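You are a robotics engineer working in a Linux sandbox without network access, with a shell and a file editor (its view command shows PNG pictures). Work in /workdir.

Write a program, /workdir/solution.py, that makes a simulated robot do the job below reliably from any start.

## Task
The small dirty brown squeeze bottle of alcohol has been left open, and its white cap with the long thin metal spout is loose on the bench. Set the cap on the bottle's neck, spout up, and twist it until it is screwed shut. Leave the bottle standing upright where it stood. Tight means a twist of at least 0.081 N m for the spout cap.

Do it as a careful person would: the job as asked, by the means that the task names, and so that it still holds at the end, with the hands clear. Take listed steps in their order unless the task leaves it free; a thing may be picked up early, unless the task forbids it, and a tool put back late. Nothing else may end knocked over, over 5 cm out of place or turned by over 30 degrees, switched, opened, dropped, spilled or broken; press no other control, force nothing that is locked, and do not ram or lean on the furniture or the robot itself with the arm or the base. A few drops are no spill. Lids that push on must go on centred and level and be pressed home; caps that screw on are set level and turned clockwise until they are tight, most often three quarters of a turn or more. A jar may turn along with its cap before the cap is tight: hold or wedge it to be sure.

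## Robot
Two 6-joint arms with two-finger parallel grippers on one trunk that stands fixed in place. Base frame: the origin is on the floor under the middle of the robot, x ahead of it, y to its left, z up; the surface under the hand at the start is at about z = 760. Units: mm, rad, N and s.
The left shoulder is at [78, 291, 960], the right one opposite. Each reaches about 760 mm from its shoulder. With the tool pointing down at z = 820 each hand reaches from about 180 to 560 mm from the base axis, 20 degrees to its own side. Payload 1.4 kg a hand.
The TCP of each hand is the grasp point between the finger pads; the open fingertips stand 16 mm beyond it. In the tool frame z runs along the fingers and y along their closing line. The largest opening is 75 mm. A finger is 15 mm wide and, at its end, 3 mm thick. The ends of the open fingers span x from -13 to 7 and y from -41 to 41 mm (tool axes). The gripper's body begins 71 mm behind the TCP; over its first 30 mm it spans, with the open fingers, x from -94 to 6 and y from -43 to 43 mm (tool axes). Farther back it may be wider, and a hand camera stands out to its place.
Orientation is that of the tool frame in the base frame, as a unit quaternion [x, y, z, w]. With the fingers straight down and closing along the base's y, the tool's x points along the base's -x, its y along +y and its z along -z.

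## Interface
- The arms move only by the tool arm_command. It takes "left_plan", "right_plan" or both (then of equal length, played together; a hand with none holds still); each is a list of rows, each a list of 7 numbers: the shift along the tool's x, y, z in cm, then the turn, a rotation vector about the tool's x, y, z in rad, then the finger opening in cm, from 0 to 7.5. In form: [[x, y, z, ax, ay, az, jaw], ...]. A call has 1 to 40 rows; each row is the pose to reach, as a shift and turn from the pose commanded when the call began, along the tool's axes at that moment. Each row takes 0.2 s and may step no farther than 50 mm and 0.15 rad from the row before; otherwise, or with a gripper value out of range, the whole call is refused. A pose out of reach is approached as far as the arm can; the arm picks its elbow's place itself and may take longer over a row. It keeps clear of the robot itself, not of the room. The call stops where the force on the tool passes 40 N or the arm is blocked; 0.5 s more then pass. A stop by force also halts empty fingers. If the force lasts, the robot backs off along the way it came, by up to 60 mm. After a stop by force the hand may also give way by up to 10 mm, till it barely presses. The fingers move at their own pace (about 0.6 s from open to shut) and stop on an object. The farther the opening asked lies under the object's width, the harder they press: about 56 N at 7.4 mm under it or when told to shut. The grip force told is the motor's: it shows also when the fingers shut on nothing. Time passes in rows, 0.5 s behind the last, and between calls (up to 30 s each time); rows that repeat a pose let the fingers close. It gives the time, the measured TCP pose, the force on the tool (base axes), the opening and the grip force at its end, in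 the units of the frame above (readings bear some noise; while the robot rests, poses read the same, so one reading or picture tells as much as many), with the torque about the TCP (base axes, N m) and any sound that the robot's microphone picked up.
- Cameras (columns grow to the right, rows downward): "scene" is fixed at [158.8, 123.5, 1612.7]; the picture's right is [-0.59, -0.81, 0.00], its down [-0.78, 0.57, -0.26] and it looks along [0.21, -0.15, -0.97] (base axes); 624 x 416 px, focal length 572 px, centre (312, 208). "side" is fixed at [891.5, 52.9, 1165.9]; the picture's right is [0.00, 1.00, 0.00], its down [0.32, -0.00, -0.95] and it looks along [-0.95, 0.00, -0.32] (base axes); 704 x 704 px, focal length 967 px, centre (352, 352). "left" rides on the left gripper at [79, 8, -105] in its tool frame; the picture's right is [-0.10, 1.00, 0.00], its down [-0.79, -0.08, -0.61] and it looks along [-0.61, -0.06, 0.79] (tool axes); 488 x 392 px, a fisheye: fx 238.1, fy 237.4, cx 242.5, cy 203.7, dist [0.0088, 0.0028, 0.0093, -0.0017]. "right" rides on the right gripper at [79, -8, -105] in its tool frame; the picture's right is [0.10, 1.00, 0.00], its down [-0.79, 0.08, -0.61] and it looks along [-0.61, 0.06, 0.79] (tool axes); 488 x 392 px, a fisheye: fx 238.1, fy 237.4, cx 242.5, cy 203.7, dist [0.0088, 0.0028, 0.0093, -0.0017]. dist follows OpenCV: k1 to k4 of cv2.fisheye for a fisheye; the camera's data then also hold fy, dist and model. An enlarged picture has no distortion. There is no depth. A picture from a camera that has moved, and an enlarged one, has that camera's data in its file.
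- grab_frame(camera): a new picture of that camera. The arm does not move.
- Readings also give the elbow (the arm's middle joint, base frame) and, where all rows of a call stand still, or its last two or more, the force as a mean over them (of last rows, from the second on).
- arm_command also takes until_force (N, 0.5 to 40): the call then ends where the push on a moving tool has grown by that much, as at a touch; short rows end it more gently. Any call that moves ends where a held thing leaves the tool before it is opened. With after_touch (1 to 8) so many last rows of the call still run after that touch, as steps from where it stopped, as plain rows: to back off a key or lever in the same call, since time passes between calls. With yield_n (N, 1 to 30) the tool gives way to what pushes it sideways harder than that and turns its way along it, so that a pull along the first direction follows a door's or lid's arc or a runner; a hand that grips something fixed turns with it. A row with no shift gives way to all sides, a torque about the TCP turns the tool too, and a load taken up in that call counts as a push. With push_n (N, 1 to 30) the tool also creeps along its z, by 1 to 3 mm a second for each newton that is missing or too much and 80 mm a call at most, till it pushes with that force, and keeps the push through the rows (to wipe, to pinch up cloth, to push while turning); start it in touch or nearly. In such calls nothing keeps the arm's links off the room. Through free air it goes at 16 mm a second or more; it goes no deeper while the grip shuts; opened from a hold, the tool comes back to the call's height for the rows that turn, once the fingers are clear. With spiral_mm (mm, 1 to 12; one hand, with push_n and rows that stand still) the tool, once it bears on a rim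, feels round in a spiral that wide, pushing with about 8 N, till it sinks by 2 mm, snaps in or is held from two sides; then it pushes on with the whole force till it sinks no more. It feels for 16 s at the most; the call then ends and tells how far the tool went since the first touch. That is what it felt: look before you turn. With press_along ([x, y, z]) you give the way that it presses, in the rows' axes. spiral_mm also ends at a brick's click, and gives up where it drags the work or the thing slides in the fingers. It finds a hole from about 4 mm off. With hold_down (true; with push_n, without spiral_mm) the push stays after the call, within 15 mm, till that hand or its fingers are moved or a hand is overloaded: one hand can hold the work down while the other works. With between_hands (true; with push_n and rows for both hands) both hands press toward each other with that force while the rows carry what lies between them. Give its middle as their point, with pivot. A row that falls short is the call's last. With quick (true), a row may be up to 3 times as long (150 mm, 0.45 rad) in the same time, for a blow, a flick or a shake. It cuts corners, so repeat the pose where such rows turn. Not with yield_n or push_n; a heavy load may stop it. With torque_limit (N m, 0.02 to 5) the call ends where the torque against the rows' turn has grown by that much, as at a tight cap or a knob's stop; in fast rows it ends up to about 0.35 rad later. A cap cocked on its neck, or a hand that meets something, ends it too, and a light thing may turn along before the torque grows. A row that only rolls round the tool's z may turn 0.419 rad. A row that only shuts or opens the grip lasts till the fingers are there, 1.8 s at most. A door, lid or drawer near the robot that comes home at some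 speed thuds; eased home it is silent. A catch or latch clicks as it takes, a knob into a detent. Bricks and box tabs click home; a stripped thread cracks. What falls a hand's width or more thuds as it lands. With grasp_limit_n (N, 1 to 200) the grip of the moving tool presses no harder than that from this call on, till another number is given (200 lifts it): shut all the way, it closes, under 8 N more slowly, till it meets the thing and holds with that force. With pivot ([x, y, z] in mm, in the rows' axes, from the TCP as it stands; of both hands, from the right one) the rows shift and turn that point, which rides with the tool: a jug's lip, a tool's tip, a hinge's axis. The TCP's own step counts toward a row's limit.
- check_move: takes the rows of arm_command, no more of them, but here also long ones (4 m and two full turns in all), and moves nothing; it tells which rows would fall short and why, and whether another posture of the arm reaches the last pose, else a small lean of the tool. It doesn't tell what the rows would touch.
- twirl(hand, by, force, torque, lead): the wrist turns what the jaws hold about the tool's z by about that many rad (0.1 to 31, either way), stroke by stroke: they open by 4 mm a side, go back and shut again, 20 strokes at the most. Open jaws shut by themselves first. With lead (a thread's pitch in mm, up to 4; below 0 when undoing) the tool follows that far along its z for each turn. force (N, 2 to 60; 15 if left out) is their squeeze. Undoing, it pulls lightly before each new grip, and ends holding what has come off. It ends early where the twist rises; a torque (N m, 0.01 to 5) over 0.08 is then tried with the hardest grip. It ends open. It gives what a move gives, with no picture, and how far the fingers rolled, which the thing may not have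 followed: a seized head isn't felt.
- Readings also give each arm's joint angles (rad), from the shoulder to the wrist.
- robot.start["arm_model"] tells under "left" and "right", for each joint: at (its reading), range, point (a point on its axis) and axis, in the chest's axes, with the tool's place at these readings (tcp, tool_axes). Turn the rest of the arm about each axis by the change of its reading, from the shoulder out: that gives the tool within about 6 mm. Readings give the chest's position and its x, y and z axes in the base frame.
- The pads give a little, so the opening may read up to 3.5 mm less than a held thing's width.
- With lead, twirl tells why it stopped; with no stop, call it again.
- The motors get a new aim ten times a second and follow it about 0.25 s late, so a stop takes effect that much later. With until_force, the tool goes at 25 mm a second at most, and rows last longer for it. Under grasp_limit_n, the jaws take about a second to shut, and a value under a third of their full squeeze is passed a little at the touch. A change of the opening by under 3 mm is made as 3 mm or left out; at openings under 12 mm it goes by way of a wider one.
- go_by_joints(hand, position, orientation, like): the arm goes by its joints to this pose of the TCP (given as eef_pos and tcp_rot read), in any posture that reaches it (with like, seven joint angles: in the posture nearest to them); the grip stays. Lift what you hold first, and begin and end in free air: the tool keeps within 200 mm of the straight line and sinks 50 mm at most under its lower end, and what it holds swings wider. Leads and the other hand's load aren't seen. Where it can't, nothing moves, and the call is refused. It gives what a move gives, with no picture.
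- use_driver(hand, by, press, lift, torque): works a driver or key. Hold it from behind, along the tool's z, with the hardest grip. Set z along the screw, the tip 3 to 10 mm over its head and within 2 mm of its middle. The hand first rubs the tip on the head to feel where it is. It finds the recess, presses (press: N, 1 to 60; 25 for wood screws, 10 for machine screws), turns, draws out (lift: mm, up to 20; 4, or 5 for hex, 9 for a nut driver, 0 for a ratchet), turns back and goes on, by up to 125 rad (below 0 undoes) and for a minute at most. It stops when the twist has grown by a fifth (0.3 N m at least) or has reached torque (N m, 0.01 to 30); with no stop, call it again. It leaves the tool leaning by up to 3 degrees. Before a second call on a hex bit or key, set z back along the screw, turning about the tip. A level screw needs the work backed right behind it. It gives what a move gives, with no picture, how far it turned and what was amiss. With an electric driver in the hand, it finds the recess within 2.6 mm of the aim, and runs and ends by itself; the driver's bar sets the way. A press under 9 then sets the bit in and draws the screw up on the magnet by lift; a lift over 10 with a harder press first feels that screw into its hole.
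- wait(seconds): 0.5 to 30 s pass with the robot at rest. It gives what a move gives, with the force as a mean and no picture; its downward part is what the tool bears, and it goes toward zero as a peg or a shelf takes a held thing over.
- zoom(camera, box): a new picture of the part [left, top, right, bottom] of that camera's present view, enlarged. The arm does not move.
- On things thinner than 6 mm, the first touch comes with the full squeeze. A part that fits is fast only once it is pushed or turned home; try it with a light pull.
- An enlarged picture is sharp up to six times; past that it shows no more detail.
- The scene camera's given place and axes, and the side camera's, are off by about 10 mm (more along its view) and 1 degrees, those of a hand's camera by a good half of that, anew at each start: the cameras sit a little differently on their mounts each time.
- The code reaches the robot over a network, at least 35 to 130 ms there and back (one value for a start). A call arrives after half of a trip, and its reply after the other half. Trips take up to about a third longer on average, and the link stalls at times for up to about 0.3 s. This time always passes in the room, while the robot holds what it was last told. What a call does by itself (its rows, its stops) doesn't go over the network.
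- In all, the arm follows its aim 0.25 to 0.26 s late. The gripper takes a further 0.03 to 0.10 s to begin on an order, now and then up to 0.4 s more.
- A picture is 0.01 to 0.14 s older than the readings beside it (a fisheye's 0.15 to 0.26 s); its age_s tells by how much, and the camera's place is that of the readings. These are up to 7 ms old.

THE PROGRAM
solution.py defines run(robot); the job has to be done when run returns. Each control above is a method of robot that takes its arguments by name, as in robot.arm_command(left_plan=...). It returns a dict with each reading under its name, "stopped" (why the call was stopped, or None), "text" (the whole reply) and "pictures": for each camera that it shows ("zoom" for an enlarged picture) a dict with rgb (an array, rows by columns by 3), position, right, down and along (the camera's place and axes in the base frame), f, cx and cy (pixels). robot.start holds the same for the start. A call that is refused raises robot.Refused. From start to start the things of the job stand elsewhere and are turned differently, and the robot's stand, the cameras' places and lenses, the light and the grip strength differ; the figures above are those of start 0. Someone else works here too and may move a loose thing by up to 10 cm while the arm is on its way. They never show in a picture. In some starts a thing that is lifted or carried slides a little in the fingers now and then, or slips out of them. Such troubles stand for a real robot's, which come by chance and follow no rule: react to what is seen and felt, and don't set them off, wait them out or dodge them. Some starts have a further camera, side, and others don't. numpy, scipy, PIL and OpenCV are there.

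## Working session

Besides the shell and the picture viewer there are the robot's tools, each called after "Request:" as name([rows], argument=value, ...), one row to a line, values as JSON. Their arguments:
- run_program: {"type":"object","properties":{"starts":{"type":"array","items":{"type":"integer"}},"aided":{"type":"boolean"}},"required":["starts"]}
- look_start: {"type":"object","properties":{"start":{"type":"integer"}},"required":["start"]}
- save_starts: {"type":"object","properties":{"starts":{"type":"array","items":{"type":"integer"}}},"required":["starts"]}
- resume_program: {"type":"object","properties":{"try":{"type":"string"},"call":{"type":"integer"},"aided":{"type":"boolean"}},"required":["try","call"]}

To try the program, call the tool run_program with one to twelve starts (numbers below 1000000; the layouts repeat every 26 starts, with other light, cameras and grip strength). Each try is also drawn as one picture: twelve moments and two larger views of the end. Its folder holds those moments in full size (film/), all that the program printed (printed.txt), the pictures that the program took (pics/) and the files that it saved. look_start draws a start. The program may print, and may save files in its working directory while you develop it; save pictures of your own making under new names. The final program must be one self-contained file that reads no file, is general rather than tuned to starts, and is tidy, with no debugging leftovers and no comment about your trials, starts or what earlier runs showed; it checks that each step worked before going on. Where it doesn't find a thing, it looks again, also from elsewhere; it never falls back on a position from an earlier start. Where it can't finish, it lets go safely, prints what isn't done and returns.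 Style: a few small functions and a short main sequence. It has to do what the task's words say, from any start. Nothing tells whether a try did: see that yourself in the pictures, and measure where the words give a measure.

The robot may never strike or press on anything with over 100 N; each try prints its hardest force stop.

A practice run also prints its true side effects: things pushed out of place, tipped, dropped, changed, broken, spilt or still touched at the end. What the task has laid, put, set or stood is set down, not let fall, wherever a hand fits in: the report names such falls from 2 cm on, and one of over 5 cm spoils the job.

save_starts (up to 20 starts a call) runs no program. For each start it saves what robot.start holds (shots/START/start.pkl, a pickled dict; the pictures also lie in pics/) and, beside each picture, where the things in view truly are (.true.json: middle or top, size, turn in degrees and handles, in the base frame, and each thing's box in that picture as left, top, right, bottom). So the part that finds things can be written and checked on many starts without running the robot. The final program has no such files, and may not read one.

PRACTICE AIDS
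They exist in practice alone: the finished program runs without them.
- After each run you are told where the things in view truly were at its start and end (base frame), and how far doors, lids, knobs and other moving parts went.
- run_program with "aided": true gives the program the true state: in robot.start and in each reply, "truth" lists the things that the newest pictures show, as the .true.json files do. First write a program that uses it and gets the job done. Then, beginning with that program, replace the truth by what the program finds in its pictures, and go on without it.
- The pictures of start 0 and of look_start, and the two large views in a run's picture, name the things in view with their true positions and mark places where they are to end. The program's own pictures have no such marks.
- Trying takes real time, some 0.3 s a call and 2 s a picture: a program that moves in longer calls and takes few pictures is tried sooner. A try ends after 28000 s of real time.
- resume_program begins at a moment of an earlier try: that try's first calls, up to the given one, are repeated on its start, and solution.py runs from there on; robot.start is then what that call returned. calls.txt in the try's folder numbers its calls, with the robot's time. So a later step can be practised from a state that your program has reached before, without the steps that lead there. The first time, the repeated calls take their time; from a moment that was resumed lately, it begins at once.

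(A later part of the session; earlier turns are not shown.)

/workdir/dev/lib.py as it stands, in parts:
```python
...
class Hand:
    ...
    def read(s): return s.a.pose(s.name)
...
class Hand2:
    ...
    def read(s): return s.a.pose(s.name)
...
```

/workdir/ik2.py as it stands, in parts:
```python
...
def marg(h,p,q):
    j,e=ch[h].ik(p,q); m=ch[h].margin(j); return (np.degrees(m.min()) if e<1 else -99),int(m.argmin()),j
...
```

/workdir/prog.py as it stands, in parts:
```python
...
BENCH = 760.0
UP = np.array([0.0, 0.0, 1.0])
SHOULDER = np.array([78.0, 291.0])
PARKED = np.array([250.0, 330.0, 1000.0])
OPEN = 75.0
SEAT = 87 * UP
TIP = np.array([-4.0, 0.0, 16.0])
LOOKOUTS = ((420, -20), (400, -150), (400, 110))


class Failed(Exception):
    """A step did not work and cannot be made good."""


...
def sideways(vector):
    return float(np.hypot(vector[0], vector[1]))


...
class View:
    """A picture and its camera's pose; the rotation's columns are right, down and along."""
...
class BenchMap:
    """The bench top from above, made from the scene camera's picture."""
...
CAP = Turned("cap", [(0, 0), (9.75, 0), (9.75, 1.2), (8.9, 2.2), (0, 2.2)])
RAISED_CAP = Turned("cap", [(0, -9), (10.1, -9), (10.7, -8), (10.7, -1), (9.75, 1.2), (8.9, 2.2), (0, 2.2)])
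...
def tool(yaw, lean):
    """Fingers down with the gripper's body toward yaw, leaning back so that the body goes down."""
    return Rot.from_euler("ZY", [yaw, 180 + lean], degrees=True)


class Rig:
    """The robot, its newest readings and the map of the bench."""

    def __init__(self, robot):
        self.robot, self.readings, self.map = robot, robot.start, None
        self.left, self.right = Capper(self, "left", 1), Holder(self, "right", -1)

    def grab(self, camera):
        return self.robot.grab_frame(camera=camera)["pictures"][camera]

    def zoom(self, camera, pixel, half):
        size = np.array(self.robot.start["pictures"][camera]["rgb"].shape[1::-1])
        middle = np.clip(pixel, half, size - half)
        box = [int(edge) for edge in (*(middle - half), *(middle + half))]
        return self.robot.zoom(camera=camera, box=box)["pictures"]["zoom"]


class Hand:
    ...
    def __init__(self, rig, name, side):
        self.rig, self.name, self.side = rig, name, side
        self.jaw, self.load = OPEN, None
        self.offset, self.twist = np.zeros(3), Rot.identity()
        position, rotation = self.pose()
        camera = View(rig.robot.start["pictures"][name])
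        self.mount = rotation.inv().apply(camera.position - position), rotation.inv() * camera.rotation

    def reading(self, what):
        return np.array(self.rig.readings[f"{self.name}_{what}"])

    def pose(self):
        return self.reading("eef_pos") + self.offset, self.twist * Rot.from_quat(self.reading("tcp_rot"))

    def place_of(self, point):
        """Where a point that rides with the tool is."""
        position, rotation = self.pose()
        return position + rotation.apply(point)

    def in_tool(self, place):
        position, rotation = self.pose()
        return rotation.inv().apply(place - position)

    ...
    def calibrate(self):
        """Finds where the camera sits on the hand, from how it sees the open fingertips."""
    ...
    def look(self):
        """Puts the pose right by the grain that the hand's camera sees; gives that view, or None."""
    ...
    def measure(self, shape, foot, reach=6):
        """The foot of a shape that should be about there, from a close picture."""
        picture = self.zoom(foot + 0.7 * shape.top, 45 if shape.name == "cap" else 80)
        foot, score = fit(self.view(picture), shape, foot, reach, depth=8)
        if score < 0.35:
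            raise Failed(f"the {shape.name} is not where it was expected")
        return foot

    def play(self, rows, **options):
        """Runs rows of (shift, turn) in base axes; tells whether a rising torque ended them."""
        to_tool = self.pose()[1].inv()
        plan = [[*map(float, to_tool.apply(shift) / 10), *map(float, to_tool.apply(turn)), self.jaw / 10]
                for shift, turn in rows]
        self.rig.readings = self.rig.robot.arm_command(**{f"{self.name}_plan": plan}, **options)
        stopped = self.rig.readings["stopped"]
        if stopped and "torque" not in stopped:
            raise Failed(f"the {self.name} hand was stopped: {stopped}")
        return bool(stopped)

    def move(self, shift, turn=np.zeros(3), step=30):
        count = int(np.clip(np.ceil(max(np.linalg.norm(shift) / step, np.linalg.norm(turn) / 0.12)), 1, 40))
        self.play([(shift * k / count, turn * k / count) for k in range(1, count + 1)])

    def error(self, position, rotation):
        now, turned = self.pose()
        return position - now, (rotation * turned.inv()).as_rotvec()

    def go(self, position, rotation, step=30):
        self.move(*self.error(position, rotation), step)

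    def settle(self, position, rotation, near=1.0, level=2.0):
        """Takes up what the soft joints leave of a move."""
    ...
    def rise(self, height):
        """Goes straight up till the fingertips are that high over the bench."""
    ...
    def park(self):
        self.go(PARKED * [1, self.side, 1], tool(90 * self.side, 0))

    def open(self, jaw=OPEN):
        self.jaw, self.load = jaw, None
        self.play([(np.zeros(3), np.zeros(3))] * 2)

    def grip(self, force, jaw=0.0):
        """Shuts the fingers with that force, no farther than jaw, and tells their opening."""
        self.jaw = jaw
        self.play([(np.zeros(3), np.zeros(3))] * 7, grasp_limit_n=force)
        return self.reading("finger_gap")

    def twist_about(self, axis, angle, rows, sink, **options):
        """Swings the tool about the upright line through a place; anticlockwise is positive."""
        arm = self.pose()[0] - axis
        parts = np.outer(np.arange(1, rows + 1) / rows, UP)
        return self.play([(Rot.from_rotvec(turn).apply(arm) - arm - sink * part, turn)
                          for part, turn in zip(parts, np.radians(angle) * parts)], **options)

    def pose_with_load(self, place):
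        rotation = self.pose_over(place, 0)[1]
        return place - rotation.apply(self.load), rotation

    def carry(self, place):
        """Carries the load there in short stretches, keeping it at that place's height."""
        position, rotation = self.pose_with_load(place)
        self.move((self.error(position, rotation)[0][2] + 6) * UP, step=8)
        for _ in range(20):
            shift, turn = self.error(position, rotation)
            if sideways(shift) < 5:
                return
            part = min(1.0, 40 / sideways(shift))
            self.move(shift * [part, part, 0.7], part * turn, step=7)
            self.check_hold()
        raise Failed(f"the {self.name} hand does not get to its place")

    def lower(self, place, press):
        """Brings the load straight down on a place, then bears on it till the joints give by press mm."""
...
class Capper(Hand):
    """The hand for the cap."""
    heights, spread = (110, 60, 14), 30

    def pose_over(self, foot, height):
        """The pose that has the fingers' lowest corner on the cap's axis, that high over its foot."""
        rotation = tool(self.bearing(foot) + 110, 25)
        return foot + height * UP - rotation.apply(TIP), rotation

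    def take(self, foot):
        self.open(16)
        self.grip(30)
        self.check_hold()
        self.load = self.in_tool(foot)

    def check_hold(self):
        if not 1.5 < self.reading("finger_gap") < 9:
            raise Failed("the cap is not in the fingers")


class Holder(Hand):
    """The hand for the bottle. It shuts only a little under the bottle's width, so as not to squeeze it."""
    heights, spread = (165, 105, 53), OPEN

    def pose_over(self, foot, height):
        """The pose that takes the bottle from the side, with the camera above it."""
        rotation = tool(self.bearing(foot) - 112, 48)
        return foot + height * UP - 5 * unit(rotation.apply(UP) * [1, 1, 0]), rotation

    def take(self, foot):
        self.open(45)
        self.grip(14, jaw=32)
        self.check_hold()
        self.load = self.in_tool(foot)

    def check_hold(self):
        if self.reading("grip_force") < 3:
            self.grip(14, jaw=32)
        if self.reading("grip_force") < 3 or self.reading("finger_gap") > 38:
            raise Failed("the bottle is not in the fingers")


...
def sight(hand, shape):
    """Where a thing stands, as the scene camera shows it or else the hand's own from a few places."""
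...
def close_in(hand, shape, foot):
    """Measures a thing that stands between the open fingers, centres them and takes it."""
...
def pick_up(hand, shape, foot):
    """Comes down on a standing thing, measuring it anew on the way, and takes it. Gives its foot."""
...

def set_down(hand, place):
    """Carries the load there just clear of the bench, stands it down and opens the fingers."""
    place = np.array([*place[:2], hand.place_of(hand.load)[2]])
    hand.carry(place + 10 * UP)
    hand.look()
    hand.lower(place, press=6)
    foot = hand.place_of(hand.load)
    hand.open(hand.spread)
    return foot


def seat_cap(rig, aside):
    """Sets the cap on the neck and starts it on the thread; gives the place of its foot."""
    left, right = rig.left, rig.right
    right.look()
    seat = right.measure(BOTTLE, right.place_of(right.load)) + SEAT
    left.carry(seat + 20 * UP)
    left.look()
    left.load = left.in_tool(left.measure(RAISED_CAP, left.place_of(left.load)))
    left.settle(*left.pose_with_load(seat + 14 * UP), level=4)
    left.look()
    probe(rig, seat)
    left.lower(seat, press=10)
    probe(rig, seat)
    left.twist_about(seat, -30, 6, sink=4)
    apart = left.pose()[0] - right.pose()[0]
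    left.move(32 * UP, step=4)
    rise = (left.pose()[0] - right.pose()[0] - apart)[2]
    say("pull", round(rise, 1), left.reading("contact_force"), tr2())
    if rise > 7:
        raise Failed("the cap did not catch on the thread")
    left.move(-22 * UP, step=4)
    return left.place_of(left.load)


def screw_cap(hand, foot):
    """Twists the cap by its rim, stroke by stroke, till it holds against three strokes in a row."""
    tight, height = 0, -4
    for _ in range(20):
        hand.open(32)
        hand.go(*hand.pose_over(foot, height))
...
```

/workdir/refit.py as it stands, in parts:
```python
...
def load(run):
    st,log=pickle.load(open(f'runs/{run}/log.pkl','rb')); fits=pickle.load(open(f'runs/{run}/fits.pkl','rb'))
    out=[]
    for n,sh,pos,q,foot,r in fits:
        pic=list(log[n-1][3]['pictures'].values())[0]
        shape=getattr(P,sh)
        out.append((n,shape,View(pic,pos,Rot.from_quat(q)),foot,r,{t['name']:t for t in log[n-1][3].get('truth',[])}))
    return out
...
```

```bash
cd /workdir; for s in 13 14; do echo == $s; grep -E "probe|pull|final|!|twist|lower" runs/022_start$s/trace.txt | cut -c1-200; done; echo == 9; tail -30 runs/022_start9/trace.txt | cut -c1-220
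```

```text
== 13
[11]    ! ['right hand out of reach, approached as far as the arm can: row 12 (row 12: joint 4 at its end (1 is at the shoulder); short by 10.'] | cap 460,10,760 y90 t0 bot 482,-54,760 y-73 t0 s-0.0
[65] lower r n=8 e=[-0.2  1.6 -0.5] F=[0.2 0.4 2.3] | cap 406,157,773 y105 t1 bot 409,61,760 y-57 t1 s-0.0
[85] probe right sees cap-seat [ 1.1 -0.9 16.9] left thinks [ 0.5 -1.  15.7] s=0.53 | cap 412,61,866 y94 t1 bot 411,64,760 y-57 t0 s-0.0
[93] lower l n=8 e=[-0.2  0.1 -2.6] F=[ 1.5 -0.5  5.3] | cap 411,62,847 y94 t1 bot 411,64,760 y-57 t1 s-0.0
[94] probe right sees cap-seat [ 0.6  0.8 -1.3] left thinks [-0.2  0.1 -2.6] s=0.60 | cap 411,62,847 y94 t1 bot 411,64,760 y-57 t1 s-0.0
[95] twist False tip [-0.1  2.6  9.8] Tz 0.09 | cap 411,63,847 y66 t1 bot 411,64,760 y-57 t1 s-0.0
[96] pull 1.8 [-6.1  2.1 -4.7] | cap 412,64,852 y65 t3 bot 412,68,764 y-56 t3 s-0.0
[104] twist False tip [-2.4  1.3 -2.3] Tz 0.12 | cap 412,65,848 y37 t2 bot 413,67,761 y-56 t2 s-0.0
[110] twist False tip [-1.3  2.8 -4.8] Tz 0.16 | cap 410,67,847 y8 t2 bot 412,68,761 y-56 t1 s-0.0
[116] twist False tip [-2.5  0.8 -4.1] Tz 0.07 | cap 410,68,847 y-21 t1 bot 412,68,761 y-56 t1 s-0.0
[122] twist False tip [-1.7  1.6 -4.3] Tz 0.07 | cap 410,68,846 y-50 t1 bot 411,68,760 y-56 t1 s-0.0
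[128] twist False tip [-1.9  0.2 -4.9] Tz 0.11 | cap 410,68,846 y-75 t1 bot 411,68,761 y-55 t1 s-0.0
[135] twist False tip [-0.9  1.3 -3.2] Tz 0.05 | cap 410,68,846 y-105 t1 bot 411,68,760 y-55 t1 s-0.0
[141] twist False tip [-1.   0.4 -4.5] Tz 0.10 | cap 410,68,846 y-137 t1 bot 410,68,761 y-55 t1 s-0.0
[147] twist False tip [-2.4  0.3 -4.2] Tz 0.17 | cap 411,68,846 y-162 t1 bot 411,69,761 y-55 t1 s-0.0
[153]    ! ['stopped in row 4 (left hand): the torque grew by the amount asked; the commanded pose is now the measured one'] | cap 411,68,845 y-166 t0 bot 411,68,761 y-55 t0 s-0.0
[153] twist True tip [-1.  -0.7 -4.7] Tz -0.04 | cap 411,68,845 y-166 t0 bot 411,68,761 y-55 t0 s-0.0
[160]    ! ['stopped in row 3 (left hand): the torque grew by the amount asked; the commanded pose is now the measured one'] | cap 412,68,846 y-168 t1 bot 411,69,761 y-55 t1 s-0.0
[160] twist True tip [-0.1 -0.4 -2.1] Tz 0.01 | cap 412,68,846 y-168 t1 bot 411,69,761 y-55 t1 s-0.0
[166]    ! ['stopped in row 3 (left hand): the torque grew by the amount asked; the commanded pose is now the measured one'] | cap 412,68,847 y-172 t1 bot 411,69,763 y-56 t1 s-0.0
[166] twist True tip [-0.5  0.1 -1.9] Tz -0.01 | cap 412,68,847 y-172 t1 bot 411,69,763 y-56 t1 s-0.0
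[187] lower r n=11 e=[-1.1 -0.2 -3.6] F=[-1.6  0.   1.5] | cap 480,-53,845 y172 t2 bot 481,-55,760 y-71 t2 s-0.0
[192] final [-0.9 -1.8 -0. ]
== 14
[67] lower r n=8 e=[-0.9  2.7  1.7] F=[-1. -1.  3.] | cap 374,158,772 y115 t2 bot 382,67,760 y-164 t1 s1.9
[88] probe right sees cap-seat [-0.4 -1.3 13.6] left thinks [-0.1 -1.3 14.2] s=0.51 | cap 384,67,862 y102 t1 bot 384,69,760 y-164 t0
[97] lower l n=9 e=[ 0.3 -0.2 -0.7] F=[1.6 2.3 6.3] | cap 384,68,847 y101 t0 bot 384,69,760 y-164 t1
[98] probe right sees cap-seat [ 0.   0.1 -1.1] left thinks [ 0.3 -0.2 -0.7] s=0.56 | cap 384,68,847 y101 t0 bot 384,69,760 y-164 t1
[99] twist False tip [-0.6  1.  11.1] Tz 0.07 | cap 384,69,847 y72 t1 bot 384,69,760 y-164 t0
[100] pull 1.7 [-8.4  3.1 -4. ] | cap 385,71,853 y71 t1 bot 385,73,765 y-164 t2
[109] twist False tip [-1.1  1.  -2.6] Tz 0.10 | cap 386,72,848 y43 t0 bot 387,72,761 y-164 t1
[116] twist False tip [-1.9  0.2 -3.1] Tz 0.10 | cap 386,72,846 y13 t0 bot 387,72,760 y-164 t1
[123] twist False tip [-2.1  1.2 -3.9] Tz 0.08 | cap 385,74,848 y-17 t0 bot 386,73,761 y-164 t0
[130] twist False tip [-1.9  1.5 -4.4] Tz 0.10 | cap 384,75,846 y-46 t2 bot 385,74,760 y-164 t2
[137] twist False tip [-1.4  0.9 -4.1] Tz 0.07 | cap 384,76,846 y-75 t2 bot 385,74,760 y-164 t2
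[143] twist False tip [-1.5  0.7 -4.7] Tz 0.08 | cap 384,77,845 y-105 t3 bot 385,74,760 y-164 t2
[149] twist False tip [-1.8  0.2 -4.3] Tz 0.07 | cap 384,77,845 y-133 t2 bot 385,74,760 y-164 t2
[155]    ! ['stopped in row 14 (left hand): the torque grew by the amount asked; the commanded pose is now the measured one'] | cap 385,76,845 y-160 t2 bot 385,75,761 y-164 t1
[155] twist True tip [-0.2 -0.2 -4.2] Tz -0.04 | cap 385,76,845 y-160 t2 bot 385,75,761 y-164 t1
[162]    ! ['stopped in row 3 (left hand): the torque grew by the amount asked; the commanded pose is now the measured one'] | cap 385,77,847 y-164 t1 bot 384,75,762 y-165 t1
[162] twist True tip [-0.3  1.2 -0.8] Tz 0.05 | cap 385,77,847 y-164 t1 bot 384,75,762 y-165 t1
[169]    ! ['stopped in row 3 (left hand): the torque grew by the amount asked; the commanded pose is now the measured one'] | cap 385,77,849 y-166 t1 bot 384,76,764 y-165 t1
[169] twist True tip [-0.2  1.3 -2.7] Tz -0.07 | cap 385,77,849 y-166 t1 bot 384,76,764 y-165 t1
[188] lower r n=9 e=[ 1.8  0.6 -3.4] F=[-3.4  0.5  1.4] | cap 432,-54,848 y178 t2 bot 433,-56,763 y179 t2
[192] final [ 3.2 -1.1  1.1]
== 9
[65] look r True dp [ -5.8 -15.6  -2. ] dq [-0.1 -1.6  0.8]
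[69] lower r n=4 e=[ 0.6  1.6 -0.2] F=[-3.6 -1.   1.6] | cap 373,149,772 y114 t2 bot 386,60,760 y-162 t0 s2.3
[71] look r True dp [ -5.7 -15.4  -1.8] dq [-0.1 -1.6  0.8]
[72] fit BOTTLE [381.9  47.8 760.7] d=[ 1.3  0.  -0.2] s=0.49 | cap 373,149,772 y114 t2 bot 388,61,760 y-162 t0 s-0.0
[73] settle r n=1 e=[ 0.7 -0.5 -0.5]
[75]    ! ['stopped in row 4 (right hand): the held thing left the tool; the commanded pose is now the measured one'] | cap 373,149,773 y114 t2 bot 386,61,760 y-162 t0 s2.4
[75] Traceback (most recent call last):
  File "solution.py", line 641, in run
    try: _run(_Proxy(robot))
         ~~~~^^^^^^^^^^^^^^^
  File "solution.py", line 575, in run
    close_in(right, BOTTLE, set_down(right, spot))
    ~~~~~~~~^^^^^^^^^^^^^^^^^^^^^^^^^^^^^^^^^^^^^^
  File "solution.py", line 483, in close_in
    hand.take(foot)
    ~~~~~~~~~^^^^^^
  File "solution.py", line 451, in take
    self.grip(14, jaw=32)
    ~~~~~~~~~^^^^^^^^^^^^
  File "solution.py", line 613, in g
    n=len(_LOG); r=f(*a,**k); m=fmt(r,len(_LOG)-n,*a,**k)
                   ~^^^^^^^^
  File "solution.py", line 380, in grip
    self.play([(np.zeros(3), np.zeros(3))] * 7, grasp_limit_n=force)
    ~~~~~~~~~^^^^^^^^^^^^^^^^^^^^^^^^^^^^^^^^^^^^^^^^^^^^^^^^^^^^^^^
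  File "solution.py", line 337, in play
    raise Failed(f"the {self.name} hand was stopped: {stopped}")
<run_path>.Failed: the right hand was stopped: stopped in row 4 (right hand): the held thing left the tool; the commanded pose is now the measured one

[75] end | cap 373,149,773 y114 t2 bot 386,61,760 y-162 t0 s2.4 real 140
```

```bash
cd /workdir; cat tl.py; python tl.py runs/022_start9 46 76 right | cut -c1-220; cat runs/022_start9/printed.txt | tail -20; ls runs/022_start9
```

```text
import pickle,sys,numpy as np
np.set_printoptions(precision=1,suppress=True,linewidth=200)
st,log=pickle.load(open('runs/'+sys.argv[1]+'/log.pkl','rb'))
a,b=int(sys.argv[2]),int(sys.argv[3]); h=sys.argv[4]
for i in range(a-1,min(b,len(log))):
    n,t,k,r,_=log[i]
    if n!='arm_command': continue
    T={t['name']:t for t in r.get('truth',[])}
    f=lambda t:'-' if t is None else f"{int(t['centre'][0])},{int(t['centre'][1])},{t['foot_top_z'][0]:.0f} y{t['yaw']:.0f} t{t['tilt']}"
    p=k.get('left_plan') or k.get('right_plan')
    print(i+1,'L' if 'left_plan' in k else 'R',len(p),np.array(r[h+'_eef_pos']),'F',np.array(r[h+'_contact_force']),'gap',r[h+'_finger_gap'],r[h+'_grip_force'],'| c',f(T.get('spout cap')),'b',f(T.get('alcohol squeeze bottle')))
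EXC Failed('the right hand was stopped: stopped in row 4 (right hand): the held thing left the tool; the commanded pose is now the measured one')
calls.txt
film
film.png
fits.pkl
log.pkl
pics
printed.txt
solution.py
trace.txtTraceback (most recent call last):
  File "/workdir/tl.py", line 3, in <module>
    st,log=pickle.load(open('runs/'+sys.argv[1]+'/log.pkl','rb'))
                       ~~~~^^^^^^^^^^^^^^^^^^^^^^^^^^^^^^^^^^^^^
FileNotFoundError: [Errno 2] No such file or directory: 'runs/runs/022_start9/log.pkl'
```

```bash
cd /workdir; cat jumps.py; cat ev.py; cat shots/0/*.true.json | head -120
```

```text
import pickle,sys,glob,numpy as np
for d in sorted(sum([glob.glob(f'runs/{a}*') for a in sys.argv[1:]],[])):
    st,log=pickle.load(open(d+'/log.pkl','rb')); last={t['name']:t for t in st.get('truth',[])}; out=[]
    R=dict(st)
    for i,(n,t,k,r,_) in enumerate(log):
        R.update(r); r={**R,'truth':r.get('truth',[])}
        for t in r.get('truth',[]):
            nm=t['name']
            if nm in('bottle cap','bottle side','customer phone','opening pick'): continue
            if nm in last:
                dd=np.linalg.norm(np.array(t['centre'])-last[nm]['centre'])
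                held=(nm=='spout cap' and (r['left_finger_gap']<25 or r['right_finger_gap']<40)) or (nm.startswith('alcohol sq') and r['right_finger_gap']<40)
                if dd>8 and not held: out.append(f'{i+1}:{nm} {last[nm]["centre"]}->{t["centre"]}')
            last[nm]=t
        if n=='arm_command':
            for h in('left','right'):
                p=k.get(h+'_plan')
                if p and p[-1][6]==0 and r[h+'_grip_force']<4: out.append(f'{i+1}:{h} loose {r[h+"_finger_gap"]}')
    if out: print(d,out)
import pickle,sys,glob,numpy as np
for d in sorted(sum([glob.glob(f'runs/{a}*') for a in sys.argv[1:]],[])):
    try: st,log=pickle.load(open(d+'/log.pkl','rb'))
    except Exception as e: print(d,'nolog'); continue
    tr=open(d+'/trace.txt').read().split('\n')
    print(d,len(log),[l for l in tr if 'Failed' in l or 'Error' in l][-1:], tr[-2][:90])
    for l in tr:
        if '   !' in l and 'torque grew' not in l and 'click' not in l: print('     ',l[:220])cat: 'shots/0/*.true.json': No such file or directory
```

```bash
cd /workdir; python tl.py 022_start9 44 76 right | cut -c1-220; python - <<'E'
import pickle
st,log=pickle.load(open('runs/022_start9/log.pkl','rb'))
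for i in (73,74):
    print(log[i][3]['text'])
    print(log[i][3].get('truth'))
E
```

```text
44 R 10 [ 445.2 -109.5  923.4] F [ 4.7 -1.2  0.1] gap 75.0 0.0 | c 373,149,772 y114 t2 b 445,-101,760 y179 t0
47 R 2 [ 447.2 -104.1  868.9] F [ 0.1 -1.7  2.6] gap 75.0 0.0 | c 373,149,772 y114 t2 b 445,-101,760 y179 t0
50 R 5 [ 444.7 -103.5  826.4] F [-1.9 -0.9  2.4] gap 75.0 0.0 | c 373,149,772 y114 t2 b 445,-101,760 y179 t0
51 R 1 [ 443.5 -103.4  815. ] F [-1.3 -0.4  1. ] gap 75.0 0.0 | c 373,149,772 y114 t2 b 445,-101,760 y179 t0
52 R 1 [ 445.4 -103.9  814.1] F [-6.4  1.2  2.7] gap 75.0 0.1 | c 373,149,772 y114 t2 b 445,-101,760 y179 t0
53 R 1 [ 446.5 -103.5  815.4] F [-3.7  0.   1.8] gap 75.0 0.0 | c 373,149,772 y114 t2 b 445,-101,760 y179 t0
56 R 1 [ 446.9 -104.2  814.8] F [-0.4  0.6  1.2] gap 75.0 0.1 | c 373,149,772 y114 t2 b 445,-101,760 y179 t0
57 R 2 [ 447.  -104.3  814.8] F [-1.   0.2  1.6] gap 45.1 0.0 | c 373,149,772 y114 t2 b 445,-101,760 y179 t0
58 R 7 [ 447.  -104.   814.8] F [-0.4 -0.3  0.7] gap 32.2 8.3 | c 373,149,772 y114 t2 b 444,-101,760 y179 t0
59 R 3 [ 443.6 -104.4  819.4] F [ 1.5 -0.1 -3.1] gap 32.2 8.0 | c 373,149,772 y114 t2 b 440,-101,764 y179 t1
60 R 6 [431.4 -67.7 825.1] F [-1.9 -0.9 -1.6] gap 32.2 7.8 | c 373,149,772 y114 t2 b 428,-66,769 y-176 t1
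61 R 6 [421.6 -31.1 832.2] F [-3.5  0.2  0.7] gap 32.2 8.0 | c 373,149,772 y114 t2 b 419,-30,776 y-174 t0
62 R 6 [407.4   6.  825.6] F [-4.4 -1.3  2.4] gap 32.2 7.7 | c 373,149,772 y114 t2 b 405,7,769 y-169 t0
63 R 6 [394.3  44.  826.4] F [-6.1 -2.5  1.4] gap 32.2 7.7 | c 373,149,772 y114 t2 b 392,44,769 y-164 t0
64 R 3 [388.   55.9 826. ] F [-2.2 -2.1  1. ] gap 32.2 7.8 | c 373,149,772 y114 t2 b 385,56,769 y-162 t0
66 R 1 [387.6  57.1 823.9] F [-3.9 -1.9  1. ] gap 32.2 8.1 | c 373,149,772 y114 t2 b 385,58,767 y-162 t0
67 R 1 [387.5  58.8 822.3] F [-3.5 -2.   2. ] gap 32.2 7.7 | c 373,149,772 y114 t2 b 385,59,765 y-162 t0
68 R 1 [387.2  59.  820. ] F [-2.6 -1.9  1.5] gap 32.2 8.3 | c 373,149,772 y114 t2 b 385,59,763 y-162 t0
69 R 3 [388.   59.8 817.3] F [-3.6 -1.   1.6] gap 32.2 8.1 | c 373,149,772 y114 t2 b 386,60,760 y-162 t0
70 R 2 [387.9  60.5 816.3] F [-4.7 -1.4  1.9] gap 74.8 0.1 | c 373,149,772 y114 t2 b 388,61,760 y-162 t0
73 R 1 [389.   59.2 816.1] F [-8.2 -3.6  2.5] gap 74.8 0.0 | c 373,149,772 y114 t2 b 388,61,760 y-162 t0
74 R 2 [388.8  60.3 817. ] F [-2.7 -1.1  1. ] gap 44.8 0.0 | c 373,149,772 y114 t2 b 388,61,760 y-162 t0
75 R 7 [388.9  60.2 817. ] F [-1.8 -0.3  0.3] gap 32.2 7.7 | c 373,149,773 y114 t2 b 386,61,760 y-162 t0
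clock: 90.9
left_eef_pos: [373.1, 151.4, 807.5]
left_tcp_rot: [-0.649, 0.722, -0.174, -0.166]
left_contact_force: [1.2, -0.1, -2.0]
left_mean force: [1.76, -0.31, -1.4]
left_torque: [0.03, 0.02, 0.02]
left_finger_gap: 3.1
left_grip_force: 32.1
left_joint angles: [0.101, 0.497, 0.0, 2.129, 0.476, 1.087, 1.574]
left_elbow: [204.8, 285.2, 1192.0]
right_eef_pos: [388.8, 60.3, 817.0]
right_tcp_rot: [0.49, 0.765, 0.214, -0.359]
right_contact_force: [-2.7, -1.1, 1.0]
right_mean force: [-3.09, -1.32, 1.2]
right_torque: [0.02, -0.04, 0.04]
right_finger_gap: 44.8
right_grip_force: 0.0
right_joint angles: [0.508, 0.988, 0.0, 1.412, 0.689, 0.709, 1.672]
right_elbow: [270.2, -183.1, 1105.1]
right joints allow a turn about the tool's z of: [0.349, -3.84]
chest position: [-0.1, -0.1, 960.0]
chest axes: [[1.0, 0.0, 0.0], [0.0, 1.0, 0.0], [0.0, 0.0, 1.0]]
[{'name': 'alcohol squeeze bottle', 'centre': [388.0, 61.0, 802.0], 'size': [35.0, 35.0, 84.0], 'yaw': -162.0, 'tilt': 0, 'foot_top_z': [760.0, 844.0]}, {'name': 'spout cap', 'centre': [373.0, 149.0, 795.0], 'size': [20.0, 19.0, 45.0], 'yaw': 114.0, 'tilt': 2, 'foot_top_z': [772.0, 818.0]}, {'name': 'bottle side', 'centre': [374.0, 57.0, 797.0], 'handles': [[371.0, 56.0, 797.0]], 'moves': 'slides', 'axis': [0.95, 0.32, 0.0], 'now': -0.0, 'shut_open': [0.0, 5.0]}, {'name': 'screwdriver rack', 'centre': [545.0, 35.0, 794.0], 'size': [108.0, 50.0, 68.0], 'yaw': 90.0, 'tilt': 0, 'foot_top_z': [760.0, 828.0]}, {'name': 'flat screwdriver', 'centre': [547.0, 48.0, 822.0], 'size': [14.0, 13.0, 112.0], 'yaw': 90.0, 'tilt': 178, 'foot_top_z': [766.0, 878.0]}, {'name': 'three-wing screwdriver', 'centre': [547.0, 72.0, 822.0], 'size': [14.0, 13.0, 112.0], 'yaw': 90.0, 'tilt': 178, 'foot_top_z': [766.0, 878.0]}, {'name': 'star screwdriver', 'centre':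 [547.0, 24.0, 822.0], 'size': [14.0, 13.0, 112.0], 'yaw': 90.0, 'tilt': 178, 'foot_top_z': [766.0, 878.0]}, {'name': 'alcohol refill bottle', 'centre': [610.0, 165.0, 817.0], 'size': [54.0, 54.0, 115.0], 'yaw': 30.0, 'tilt': 0, 'foot_top_z': [760.0, 875.0]}, {'name': 'replacement battery', 'centre': [585.0, -70.0, 762.0], 'size': [62.0, 84.0, 4.0], 'yaw': 93.0, 'tilt': 0, 'foot_top_z': [760.0, 764.0]}, {'name': 'bottle cap', 'centre': [610.0, 165.0, 872.0], 'size': [35.0, 34.0, 13.0], 'yaw': 30.0, 'tilt': 0, 'foot_top_z': [865.0, 878.0]}, {'name': 'parts tray', 'centre': [640.0, 55.0, 767.0], 'size': [100.0, 75.0, 14.0], 'yaw': 90.0, 'tilt': 0, 'foot_top_z': [760.0, 774.0]}, {'name': 'soldering iron', 'centre': [555.0, 333.0, 798.0], 'size': [178.0, 18.0, 17.0], 'yaw': 90.0, 'tilt': 0, 'foot_top_z': [789.0, 806.0]}, {'name': 'iron rest', 'centre': [555.0, 360.0, 781.0], 'size': [130.0, 50.0, 42.0], 'yaw': 90.0, 'tilt': 0, 'foot_top_z': [760.0, 802.0]}, {'name': 'distilled water bottle', 'centre': [640.0, 245.0, 827.0], 'size': [60.0, 60.0, 135.0], 'yaw': 30.0, 'tilt': 0, 'foot_top_z': [760.0, 895.0]}, {'name': 'customer phone', 'centre': [582.0, -158.0, 764.0], 'size': [74.0, 158.0, 8.0], 'yaw': 88.0, 'tilt': 0, 'foot_top_z': [760.0, 768.0]}, {'name': 'opening pick', 'centre': [666.0, -37.0, 761.0], 'size': [22.0, 24.0, 1.0], 'yaw': -160.0, 'tilt': 0, 'foot_top_z': [760.0, 761.0]}]
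clock: 92.3
left_eef_pos: [373.1, 151.4, 807.5]
left_tcp_rot: [-0.649, 0.722, -0.174, -0.166]
left_contact_force: [1.2, -1.5, -2.0]
left_mean force: [1.66, -0.51, -1.56]
left_torque: [0.01, 0.0, 0.01]
left_finger_gap: 3.1
left_grip_force: 31.8
left_joint angles: [0.101, 0.497, 0.0, 2.129, 0.476, 1.087, 1.574]
left_elbow: [204.8, 285.2, 1192.0]
right_eef_pos: [388.9, 60.2, 817.0]
right_tcp_rot: [0.49, 0.765, 0.215, -0.359]
right_contact_force: [-1.8, -0.3, 0.3]
right_mean force: [-1.91, -0.43, 0.94]
right_torque: [0.03, 0.01, 0.02]
right_finger_gap: 32.2
right_grip_force: 7.7
right_joint angles: [0.508, 0.988, 0.0, 1.412, 0.689, 0.709, 1.672]
right_elbow: [270.2, -183.1, 1105.1]
right joints allow a turn about the tool's z of: [0.349, -3.84]
chest position: [-0.1, -0.1, 960.0]
chest axes: [[1.0, 0.0, 0.0], [0.0, 1.0, 0.0], [0.0, 0.0, 1.0]]
stopped in row 4 (right hand): the held thing left the tool; the commanded pose is now the measured one
[{'name': 'alcohol squeeze bottle', 'centre': [386.0, 61.0, 802.0], 'size': [35.0, 35.0, 84.0], 'yaw': -162.0, 'tilt': 0, 'foot_top_z': [760.0, 844.0]}, {'name': 'spout cap', 'centre': [373.0, 149.0, 795.0], 'size': [20.0, 19.0, 45.0], 'yaw': 114.0, 'tilt': 2, 'foot_top_z': [773.0, 818.0]}, {'name': 'bottle side', 'centre': [375.0, 57.0, 797.0], 'handles': [[371.0, 56.0, 797.0]], 'moves': 'slides', 'axis': [0.95, 0.31, 0.0], 'now': 2.4, 'shut_open': [0.0, 5.0]}, {'name': 'screwdriver rack', 'centre': [545.0, 35.0, 794.0], 'size': [108.0, 50.0, 68.0], 'yaw': 90.0, 'tilt': 0, 'foot_top_z': [760.0, 828.0]}, {'name': 'flat screwdriver', 'centre': [547.0, 48.0, 822.0], 'size': [14.0, 13.0, 112.0], 'yaw': 90.0, 'tilt': 178, 'foot_top_z': [766.0, 878.0]}, {'name': 'three-wing screwdriver', 'centre': [547.0, 72.0, 822.0], 'size': [14.0, 13.0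, 112.0], 'yaw': 90.0, 'tilt': 178, 'foot_top_z': [766.0, 878.0]}, {'name': 'star screwdriver', 'centre': [547.0, 24.0, 822.0], 'size': [14.0, 13.0, 112.0], 'yaw': 90.0, 'tilt': 178, 'foot_top_z': [766.0, 878.0]}, {'name': 'alcohol refill bottle', 'centre': [610.0, 165.0, 817.0], 'size': [54.0, 54.0, 115.0], 'yaw': 30.0, 'tilt': 0, 'foot_top_z': [760.0, 875.0]}, {'name': 'replacement battery', 'centre': [585.0, -70.0, 762.0], 'size': [62.0, 84.0, 4.0], 'yaw': 93.0, 'tilt': 0, 'foot_top_z': [760.0, 764.0]}, {'name': 'bottle cap', 'centre': [610.0, 165.0, 872.0], 'size': [35.0, 34.0, 13.0], 'yaw': 30.0, 'tilt': 0, 'foot_top_z': [865.0, 878.0]}, {'name': 'parts tray', 'centre': [640.0, 55.0, 767.0], 'size': [100.0, 75.0, 14.0], 'yaw': 90.0, 'tilt': 0, 'foot_top_z': [760.0, 774.0]}, {'name': 'soldering iron', 'centre': [555.0, 333.0, 798.0], 'size': [178.0, 18.0, 17.0], 'yaw': 90.0, 'tilt': 0, 'foot_top_z': [789.0, 806.0]}, {'name': 'iron rest', 'centre': [555.0, 360.0, 781.0], 'size': [130.0, 50.0, 42.0], 'yaw': 90.0, 'tilt': 0, 'foot_top_z': [760.0, 802.0]}, {'name': 'distilled water bottle', 'centre': [640.0, 245.0, 827.0], 'size': [60.0, 60.0, 135.0], 'yaw': 30.0, 'tilt': 0, 'foot_top_z': [760.0, 895.0]}, {'name': 'customer phone', 'centre': [582.0, -158.0, 764.0], 'size': [74.0, 158.0, 8.0], 'yaw': 88.0, 'tilt': 0, 'foot_top_z': [760.0, 768.0]}, {'name': 'opening pick', 'centre': [666.0, -37.0, 761.0], 'size': [22.0, 24.0, 1.0], 'yaw': -160.0, 'tilt': 0, 'foot_top_z': [760.0, 761.0]}]
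```

```bash
cd /workdir; cat ik2.py; python jumps.py 018 019 020 021 022 2>&1 | cut -c1-400
```

```text
import numpy as np,cv2,pickle
from scipy.spatial.transform import Rotation as Rot
exec(open('dev/kin.py').read())
import prog as P
np.set_printoptions(precision=2,suppress=True,linewidth=200)
st=pickle.load(open('shots/0/start.pkl','rb'))
ch={h:Chain(st['arm_model'][h],np.array(st['chest position'] if 'chest position' in st else [0,0,960.])) for h in('left','right')}
def marg(h,p,q):
    j,e=ch[h].ik(p,q); m=ch[h].margin(j); return (np.degrees(m.min()) if e<1 else -99),int(m.argmin()),j
if __name__=='__main__':
    print(ch['left'].range, st['arm_model']['left']['range'])
    for lean in (20,25,32):
      for spot in ((380,10),(410,10),(440,10),(380,60),(410,60),(380,100),(350,60)):
        row=[]
        for yaw in range(15,111,8):
            q=P.tool(yaw,lean); p=np.array([*spot,843.])-q.apply(P.TIP)
            m,k,_=marg('left',p,q); row.append(f'{m:4.0f}/{k}')
        b=np.degrees(np.arctan2(spot[1]-291,spot[0]-78))
        print(lean,spot,f'b+107={b+107:.0f}',' '.join(row))
    print('   yaw',list(range(15,111,8)))
runs/020_start14 ['49:right loose 34.4']
runs/020_start8 ['217:alcohol squeeze bottle [414.0, -68.0, 805.0]->[408.0, -52.0, 777.0]', '217:spout cap [404.0, -34.0, 859.0]->[386.0, 9.0, 777.0]']
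Traceback (most recent call last):
  File "/workdir/jumps.py", line 3, in <module>
    st,log=pickle.load(open(d+'/log.pkl','rb')); last={t['name']:t for t in st.get('truth',[])}; out=[]
                       ~~~~^^^^^^^^^^^^^^^^^^^
FileNotFoundError: [Errno 2] No such file or directory: 'runs/021_start15/log.pkl'
```

```bash
cd /workdir; cat > t20.py <<'E'
from ik2 import *
for p in ((250,330,1000),(260,330,970),(280,340,980),(260,360,980),(240,380,980),(280,360,960),(250,400,980)):
    row=[]
    for d in ((0,0,0),(-25,0,0),(0,0,15),(-25,-20,15)):
        m,k,_=marg('left',np.array(p,float)+d,P.tool(90,0)); row.append(f'{m:4.0f}/{k}')
    print(p,*row)
E
python t20.py; python tl.py 020_start14 42 54 right | cut -c1-200; grep -n '!' runs/020_start9/trace.txt | cut -c1-200 | head; python jumps.py 022
```

```text
(250, 330, 1000)    6/3    4/3    3/3    1/3
(260, 330, 970)   13/3   12/3   10/3    8/3
(280, 340, 980)   12/3   11/3    9/3    7/3
(260, 360, 980)   12/3   11/3    8/3    7/3
(240, 380, 980)   11/3   10/3    8/3    6/3
(280, 360, 960)   17/3   16/3   13/3   12/3
(250, 400, 980)   12/3   11/3    9/3    7/3
42 R 1 [433.1 -61.7 818.5] F [-3.6  0.2  3.2] gap 75.0 0.1 | c 414,141,786 y116 t2 b 433,-57,760 y177 t0
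43 R 1 [433.6 -62.9 818.4] F [-4.3  0.3  1.3] gap 75.0 0.1 | c 414,141,786 y116 t2 b 433,-57,760 y177 t0
46 R 1 [434.9 -63.5 818.1] F [-1.6 -0.6  0.7] gap 75.0 0.1 | c 415,141,787 y115 t2 b 433,-57,760 y177 t0
47 R 2 [434.7 -63.8 818.9] F [-4.3  0.5  1.9] gap 45.1 0.0 | c 415,141,787 y115 t2 b 433,-57,760 y177 t0
48 R 7 [435.4 -63.5 818.9] F [-2.2  0.7  0.7] gap 31.6 12.1 | c 415,141,787 y115 t2 b 432,-57,760 y176 t0
49 R 4 [431.7 -65.3 830.3] F [ 0.9  0.  -2.7] gap 34.4 0.4 | c 415,141,787 y115 t2 b 429,-59,770 y177 t2
50 R 7 [437.6   4.4 844.4] F [-10.5  -1.7   2. ] gap 31.4 11.0 | c 415,141,787 y115 t2 b 436,8,781 y-176 t2
52 R 2 [432.4  10.8 837.5] F [-2.8 -1.8  0.7] gap 31.4 11.4 | c 415,141,787 y115 t2 b 430,14,775 y-175 t0
53 R 1 [430.9  11.2 835.3] F [0.4 0.5 1.2] gap 31.4 11.1 | c 415,141,787 y115 t2 b 429,14,772 y-176 t0
54 R 1 [428.7  10.8 832.5] F [-1.3 -0.9  1.4] gap 31.4 10.8 | c 415,141,787 y115 t2 b 427,14,770 y-176 t0
23:[56]    ! ['stopped in row 9 (right hand): the held thing left the tool; the commanded pose is now the measured '] | cap 402,144,786 y115 t2 bot 440,-39,760 y180 t0 s-0.0
```

```bash
cd /workdir; cp prog.py dev/prog_v2.py; python - <<'E'
s=open('prog.py').read()
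def rep(a,b,n=1):
    global s
    assert s.count(a)==n,(a,s.count(a))
    s=s.replace(a,b)
rep('PARKED = np.array([250.0, 330.0, 1000.0])','PARKED = np.array([255.0, 340.0, 975.0])')
rep('''LOOKOUTS = ((420, -20), (400, -150), (400, 110))
''','''ASIDE = np.array([-10.0, 100.0, 0.0])
LOOKOUTS = ((420, -20), (400, -150), (400, 110))
ATTEMPTS = 5
''')
rep('"""A step did not work and cannot be made good."""','"""A step did not work."""')
rep('''    """The robot, its newest readings and the map of the bench."""
''','''    """The robot, its newest readings, the map of the bench and how far the job has got."""
''')
rep('''        self.left, self.right = Capper(self, "left", 1), Holder(self, "right", -1)
''','''        self.left, self.right = Capper(self, "left", 1), Holder(self, "right", -1)
        self.home = self.spot = None
        self.capped = self.tight = False
''')
rep('''        self.jaw, self.load = OPEN, None
        self.offset''','''        self.jaw, self.load, self.ground = OPEN, None, BENCH
        self.offset''')
rep('''        stopped = self.rig.readings["stopped"]
        if stopped and "torque" not in stopped:
            raise Failed(f"the {self.name} hand was stopped: {stopped}")
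        return bool(stopped)
''','''        stopped = self.rig.readings["stopped"] or ""
        if stopped and "torque" not in stopped and "held thing" not in stopped:
            raise Failed(f"the {self.name} hand was stopped: {stopped}")
        return "torque" in stopped
''')
rep('''        self.play([(shift * k / count, turn * k / count) for k in range(1, count + 1)])
''','''        self.play([(shift * k / count, turn * k / count) for k in range(1, count + 1)])
        self.check_hold()
''')
rep('''    def twist_about(self''','''    def take(self, foot):
        self.open(self.narrow)
        self.shut()
        self.load, self.ground = self.in_tool(foot), foot[2]
        self.check_hold()

    def check_hold(self):
        """Shuts the fingers again where the grip has gone slack, and fails if the load is gone."""
        if self.load is not None and not self.holds():
            self.shut()
            if not self.holds():
                self.load = None
                raise Failed(f"the {self.name} hand has lost its hold")

    def twist_about(self''')
rep('''        """Carries the load there in short stretches, keeping it at that place's height."""
        position, rotation = self.pose_with_load(place)
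        self.move((self.error(position, rotation)[0][2] + 6) * UP, step=8)
        for _ in range(20):
            shift, turn = self.error(position, rotation)
            if sideways(shift) < 5:
                return
            part = min(1.0, 40 / sideways(shift))
            self.move(shift * [part, part, 0.7], part * turn, step=7)
            self.check_hold()
        raise''','''        """Carries the load there in short stretches: up first, then across, down last."""
        position, rotation = self.pose_with_load(place)
        over = np.maximum(position[2], self.pose()[0][2]) * UP + position * [1, 1, 0]
        self.move((self.error(over, rotation)[0][2] + 6) * UP, step=8)
        for _ in range(20):
            shift, turn = self.error(over, rotation)
            if sideways(shift) < 5:
                if over[2] - position[2] > 10:
                    self.go(position, rotation, step=8)
                return
            part = min(1.0, 40 / sideways(shift))
            self.move(shift * [part, part, 0.7], part * turn, step=7)
        raise''')
rep('''    heights, spread = (110, 60, 14), 30
''','''    heights, spread, narrow = (110, 60, 14), 30, 16
''')
rep('''    def take(self, foot):
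        self.open(16)
        self.grip(30)
        self.check_hold()
        self.load = self.in_tool(foot)

    def check_hold(self):
        if not 1.5 < self.reading("finger_gap") < 9:
            raise Failed("the cap is not in the fingers")
''','''    def shut(self):
        self.grip(30)

    def holds(self):
        return 1.5 < self.reading("finger_gap") < 9 and self.reading("grip_force") > 10
''')
rep('''    heights, spread = (165, 105, 53), OPEN
''','''    heights, spread, narrow = (165, 105, 53), OPEN, 45
''')
rep('''    def take(self, foot):
        self.open(45)
        self.grip(14, jaw=32)
        self.check_hold()
        self.load = self.in_tool(foot)

    def check_hold(self):
        if self.reading("grip_force") < 3:
            self.grip(14, jaw=32)
        if self.reading("grip_force") < 3 or self.reading("finger_gap") > 38:
            raise Failed("the bottle is not in the fingers")
''','''    def shut(self):
        self.grip(14, jaw=32)

    def holds(self):
        return self.reading("finger_gap") < 38 and self.reading("grip_force") > 3
''')
a=s.index('def set_down')
s=s[:a]+'''def set_down(hand, place):
    """Carries the load there just clear of the bench, stands it down and opens the fingers."""
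    place = np.array([*place[:2], hand.ground])
    hand.carry(place + 10 * UP)
    hand.look()
    hand.lower(place, press=6)
    foot = hand.place_of(hand.load)
    hand.open(hand.spread)
    return foot


def withdraw(hand):
    hand.rise(150)
    hand.jaw = OPEN
    hand.park()


def survey(rig):
    """Maps the bench with the hands out of the way, and lets each hand find its true pose."""
    rig.left.park()
    rig.right.park()
    rig.map = BenchMap(View(rig.grab("scene")))
    for hand in (rig.left, rig.right):
        hand.calibrate()
        hand.look()
        hand.park()


def take_cap(rig):
    """Takes the cap and holds it beside the spot for the work, which is near where it stood."""
    cap = pick_up(rig.left, CAP, sight(rig.left, CAP))
    if rig.spot is None:
        rig.spot = np.clip(cap + [25, 0, 0], rig.right.offset + [385, 60, 0], rig.right.offset + [415, 60, 1000])
    rig.left.carry(rig.spot * [1, 1, 0] + ASIDE + (cap[2] + 12) * UP)


def take_bottle(rig):
    foot = pick_up(rig.right, rig.bottle(), sight(rig.right, rig.bottle()))
    if rig.home is None:
        rig.home = foot


def steady_bottle(rig):
    """Stands the bottle on the spot and holds it down there; gives the cap's seat on its neck."""
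    right = rig.right
    close_in(right, rig.bottle(), set_down(right, rig.spot))
    right.move(-8 * UP, step=2)
    right.look()
    return right.measure(rig.bottle(), right.place_of(right.load)) + SEAT


def seat_cap(rig, seat):
    """Sets the cap on the neck, starts it on the thread and tries that with a light pull."""
    left, right = rig.left, rig.right
    left.carry(seat + 20 * UP)
    left.look()
    left.load = left.in_tool(left.measure(RAISED_CAP, left.place_of(left.load)))
    left.settle(*left.pose_with_load(seat + 14 * UP), level=4)
    left.look()
    left.lower(seat, press=10)
    left.twist_about(seat, -30, 6, sink=4)
    apart = left.pose()[0] - right.pose()[0]
    left.move(32 * UP, step=4)
    if (left.pose()[0] - right.pose()[0] - apart)[2] > 7:
        raise Failed("the cap did not catch on the thread")
    rig.capped = True
    left.move(-22 * UP, step=4)
    return left.place_of(left.load)


def screw_cap(rig, foot):
    """Twists the cap by its rim, stroke by stroke, till it holds against three strokes in a row."""
    hand, stops, height = rig.left, 0, -4
    for _ in range(20):
        hand.open(32)
        hand.go(*hand.pose_over(foot, height))
        foot = hand.measure(RAISED_CAP, foot)
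        hand.settle(*hand.pose_over(foot, height), near=1.5, level=1.5)
        gap = hand.grip(28)
        if not 17 < gap < 21.5:
            height += -2 if gap < 12 else 2
            continue
        stops = stops + 1 if hand.twist_about(foot, -30, 14, sink=3, torque_limit=0.10) else 0
        rig.right.check_hold()
        if stops == 3:
            rig.tight = True
            hand.open(40)
            hand.go(*hand.pose_over(foot, height))
            return
    raise Failed("the cap did not come tight")


def let_go(rig):
    """Stands down what the hands carry, the bottle where it stood, and takes them clear."""
    if rig.left.load is not None and not rig.capped:
        with contextlib.suppress(Failed, rig.robot.Refused):
            set_down(rig.left, rig.spot + ASIDE)
    ...


def work(rig):
    if not rig.capped:
        take_cap(rig)
    take_bottle(rig)
    if not rig.tight:
        seat = steady_bottle(rig)
        ...
'''
open('prog.py','w').write(s)
E
```

```text
(no output)
```

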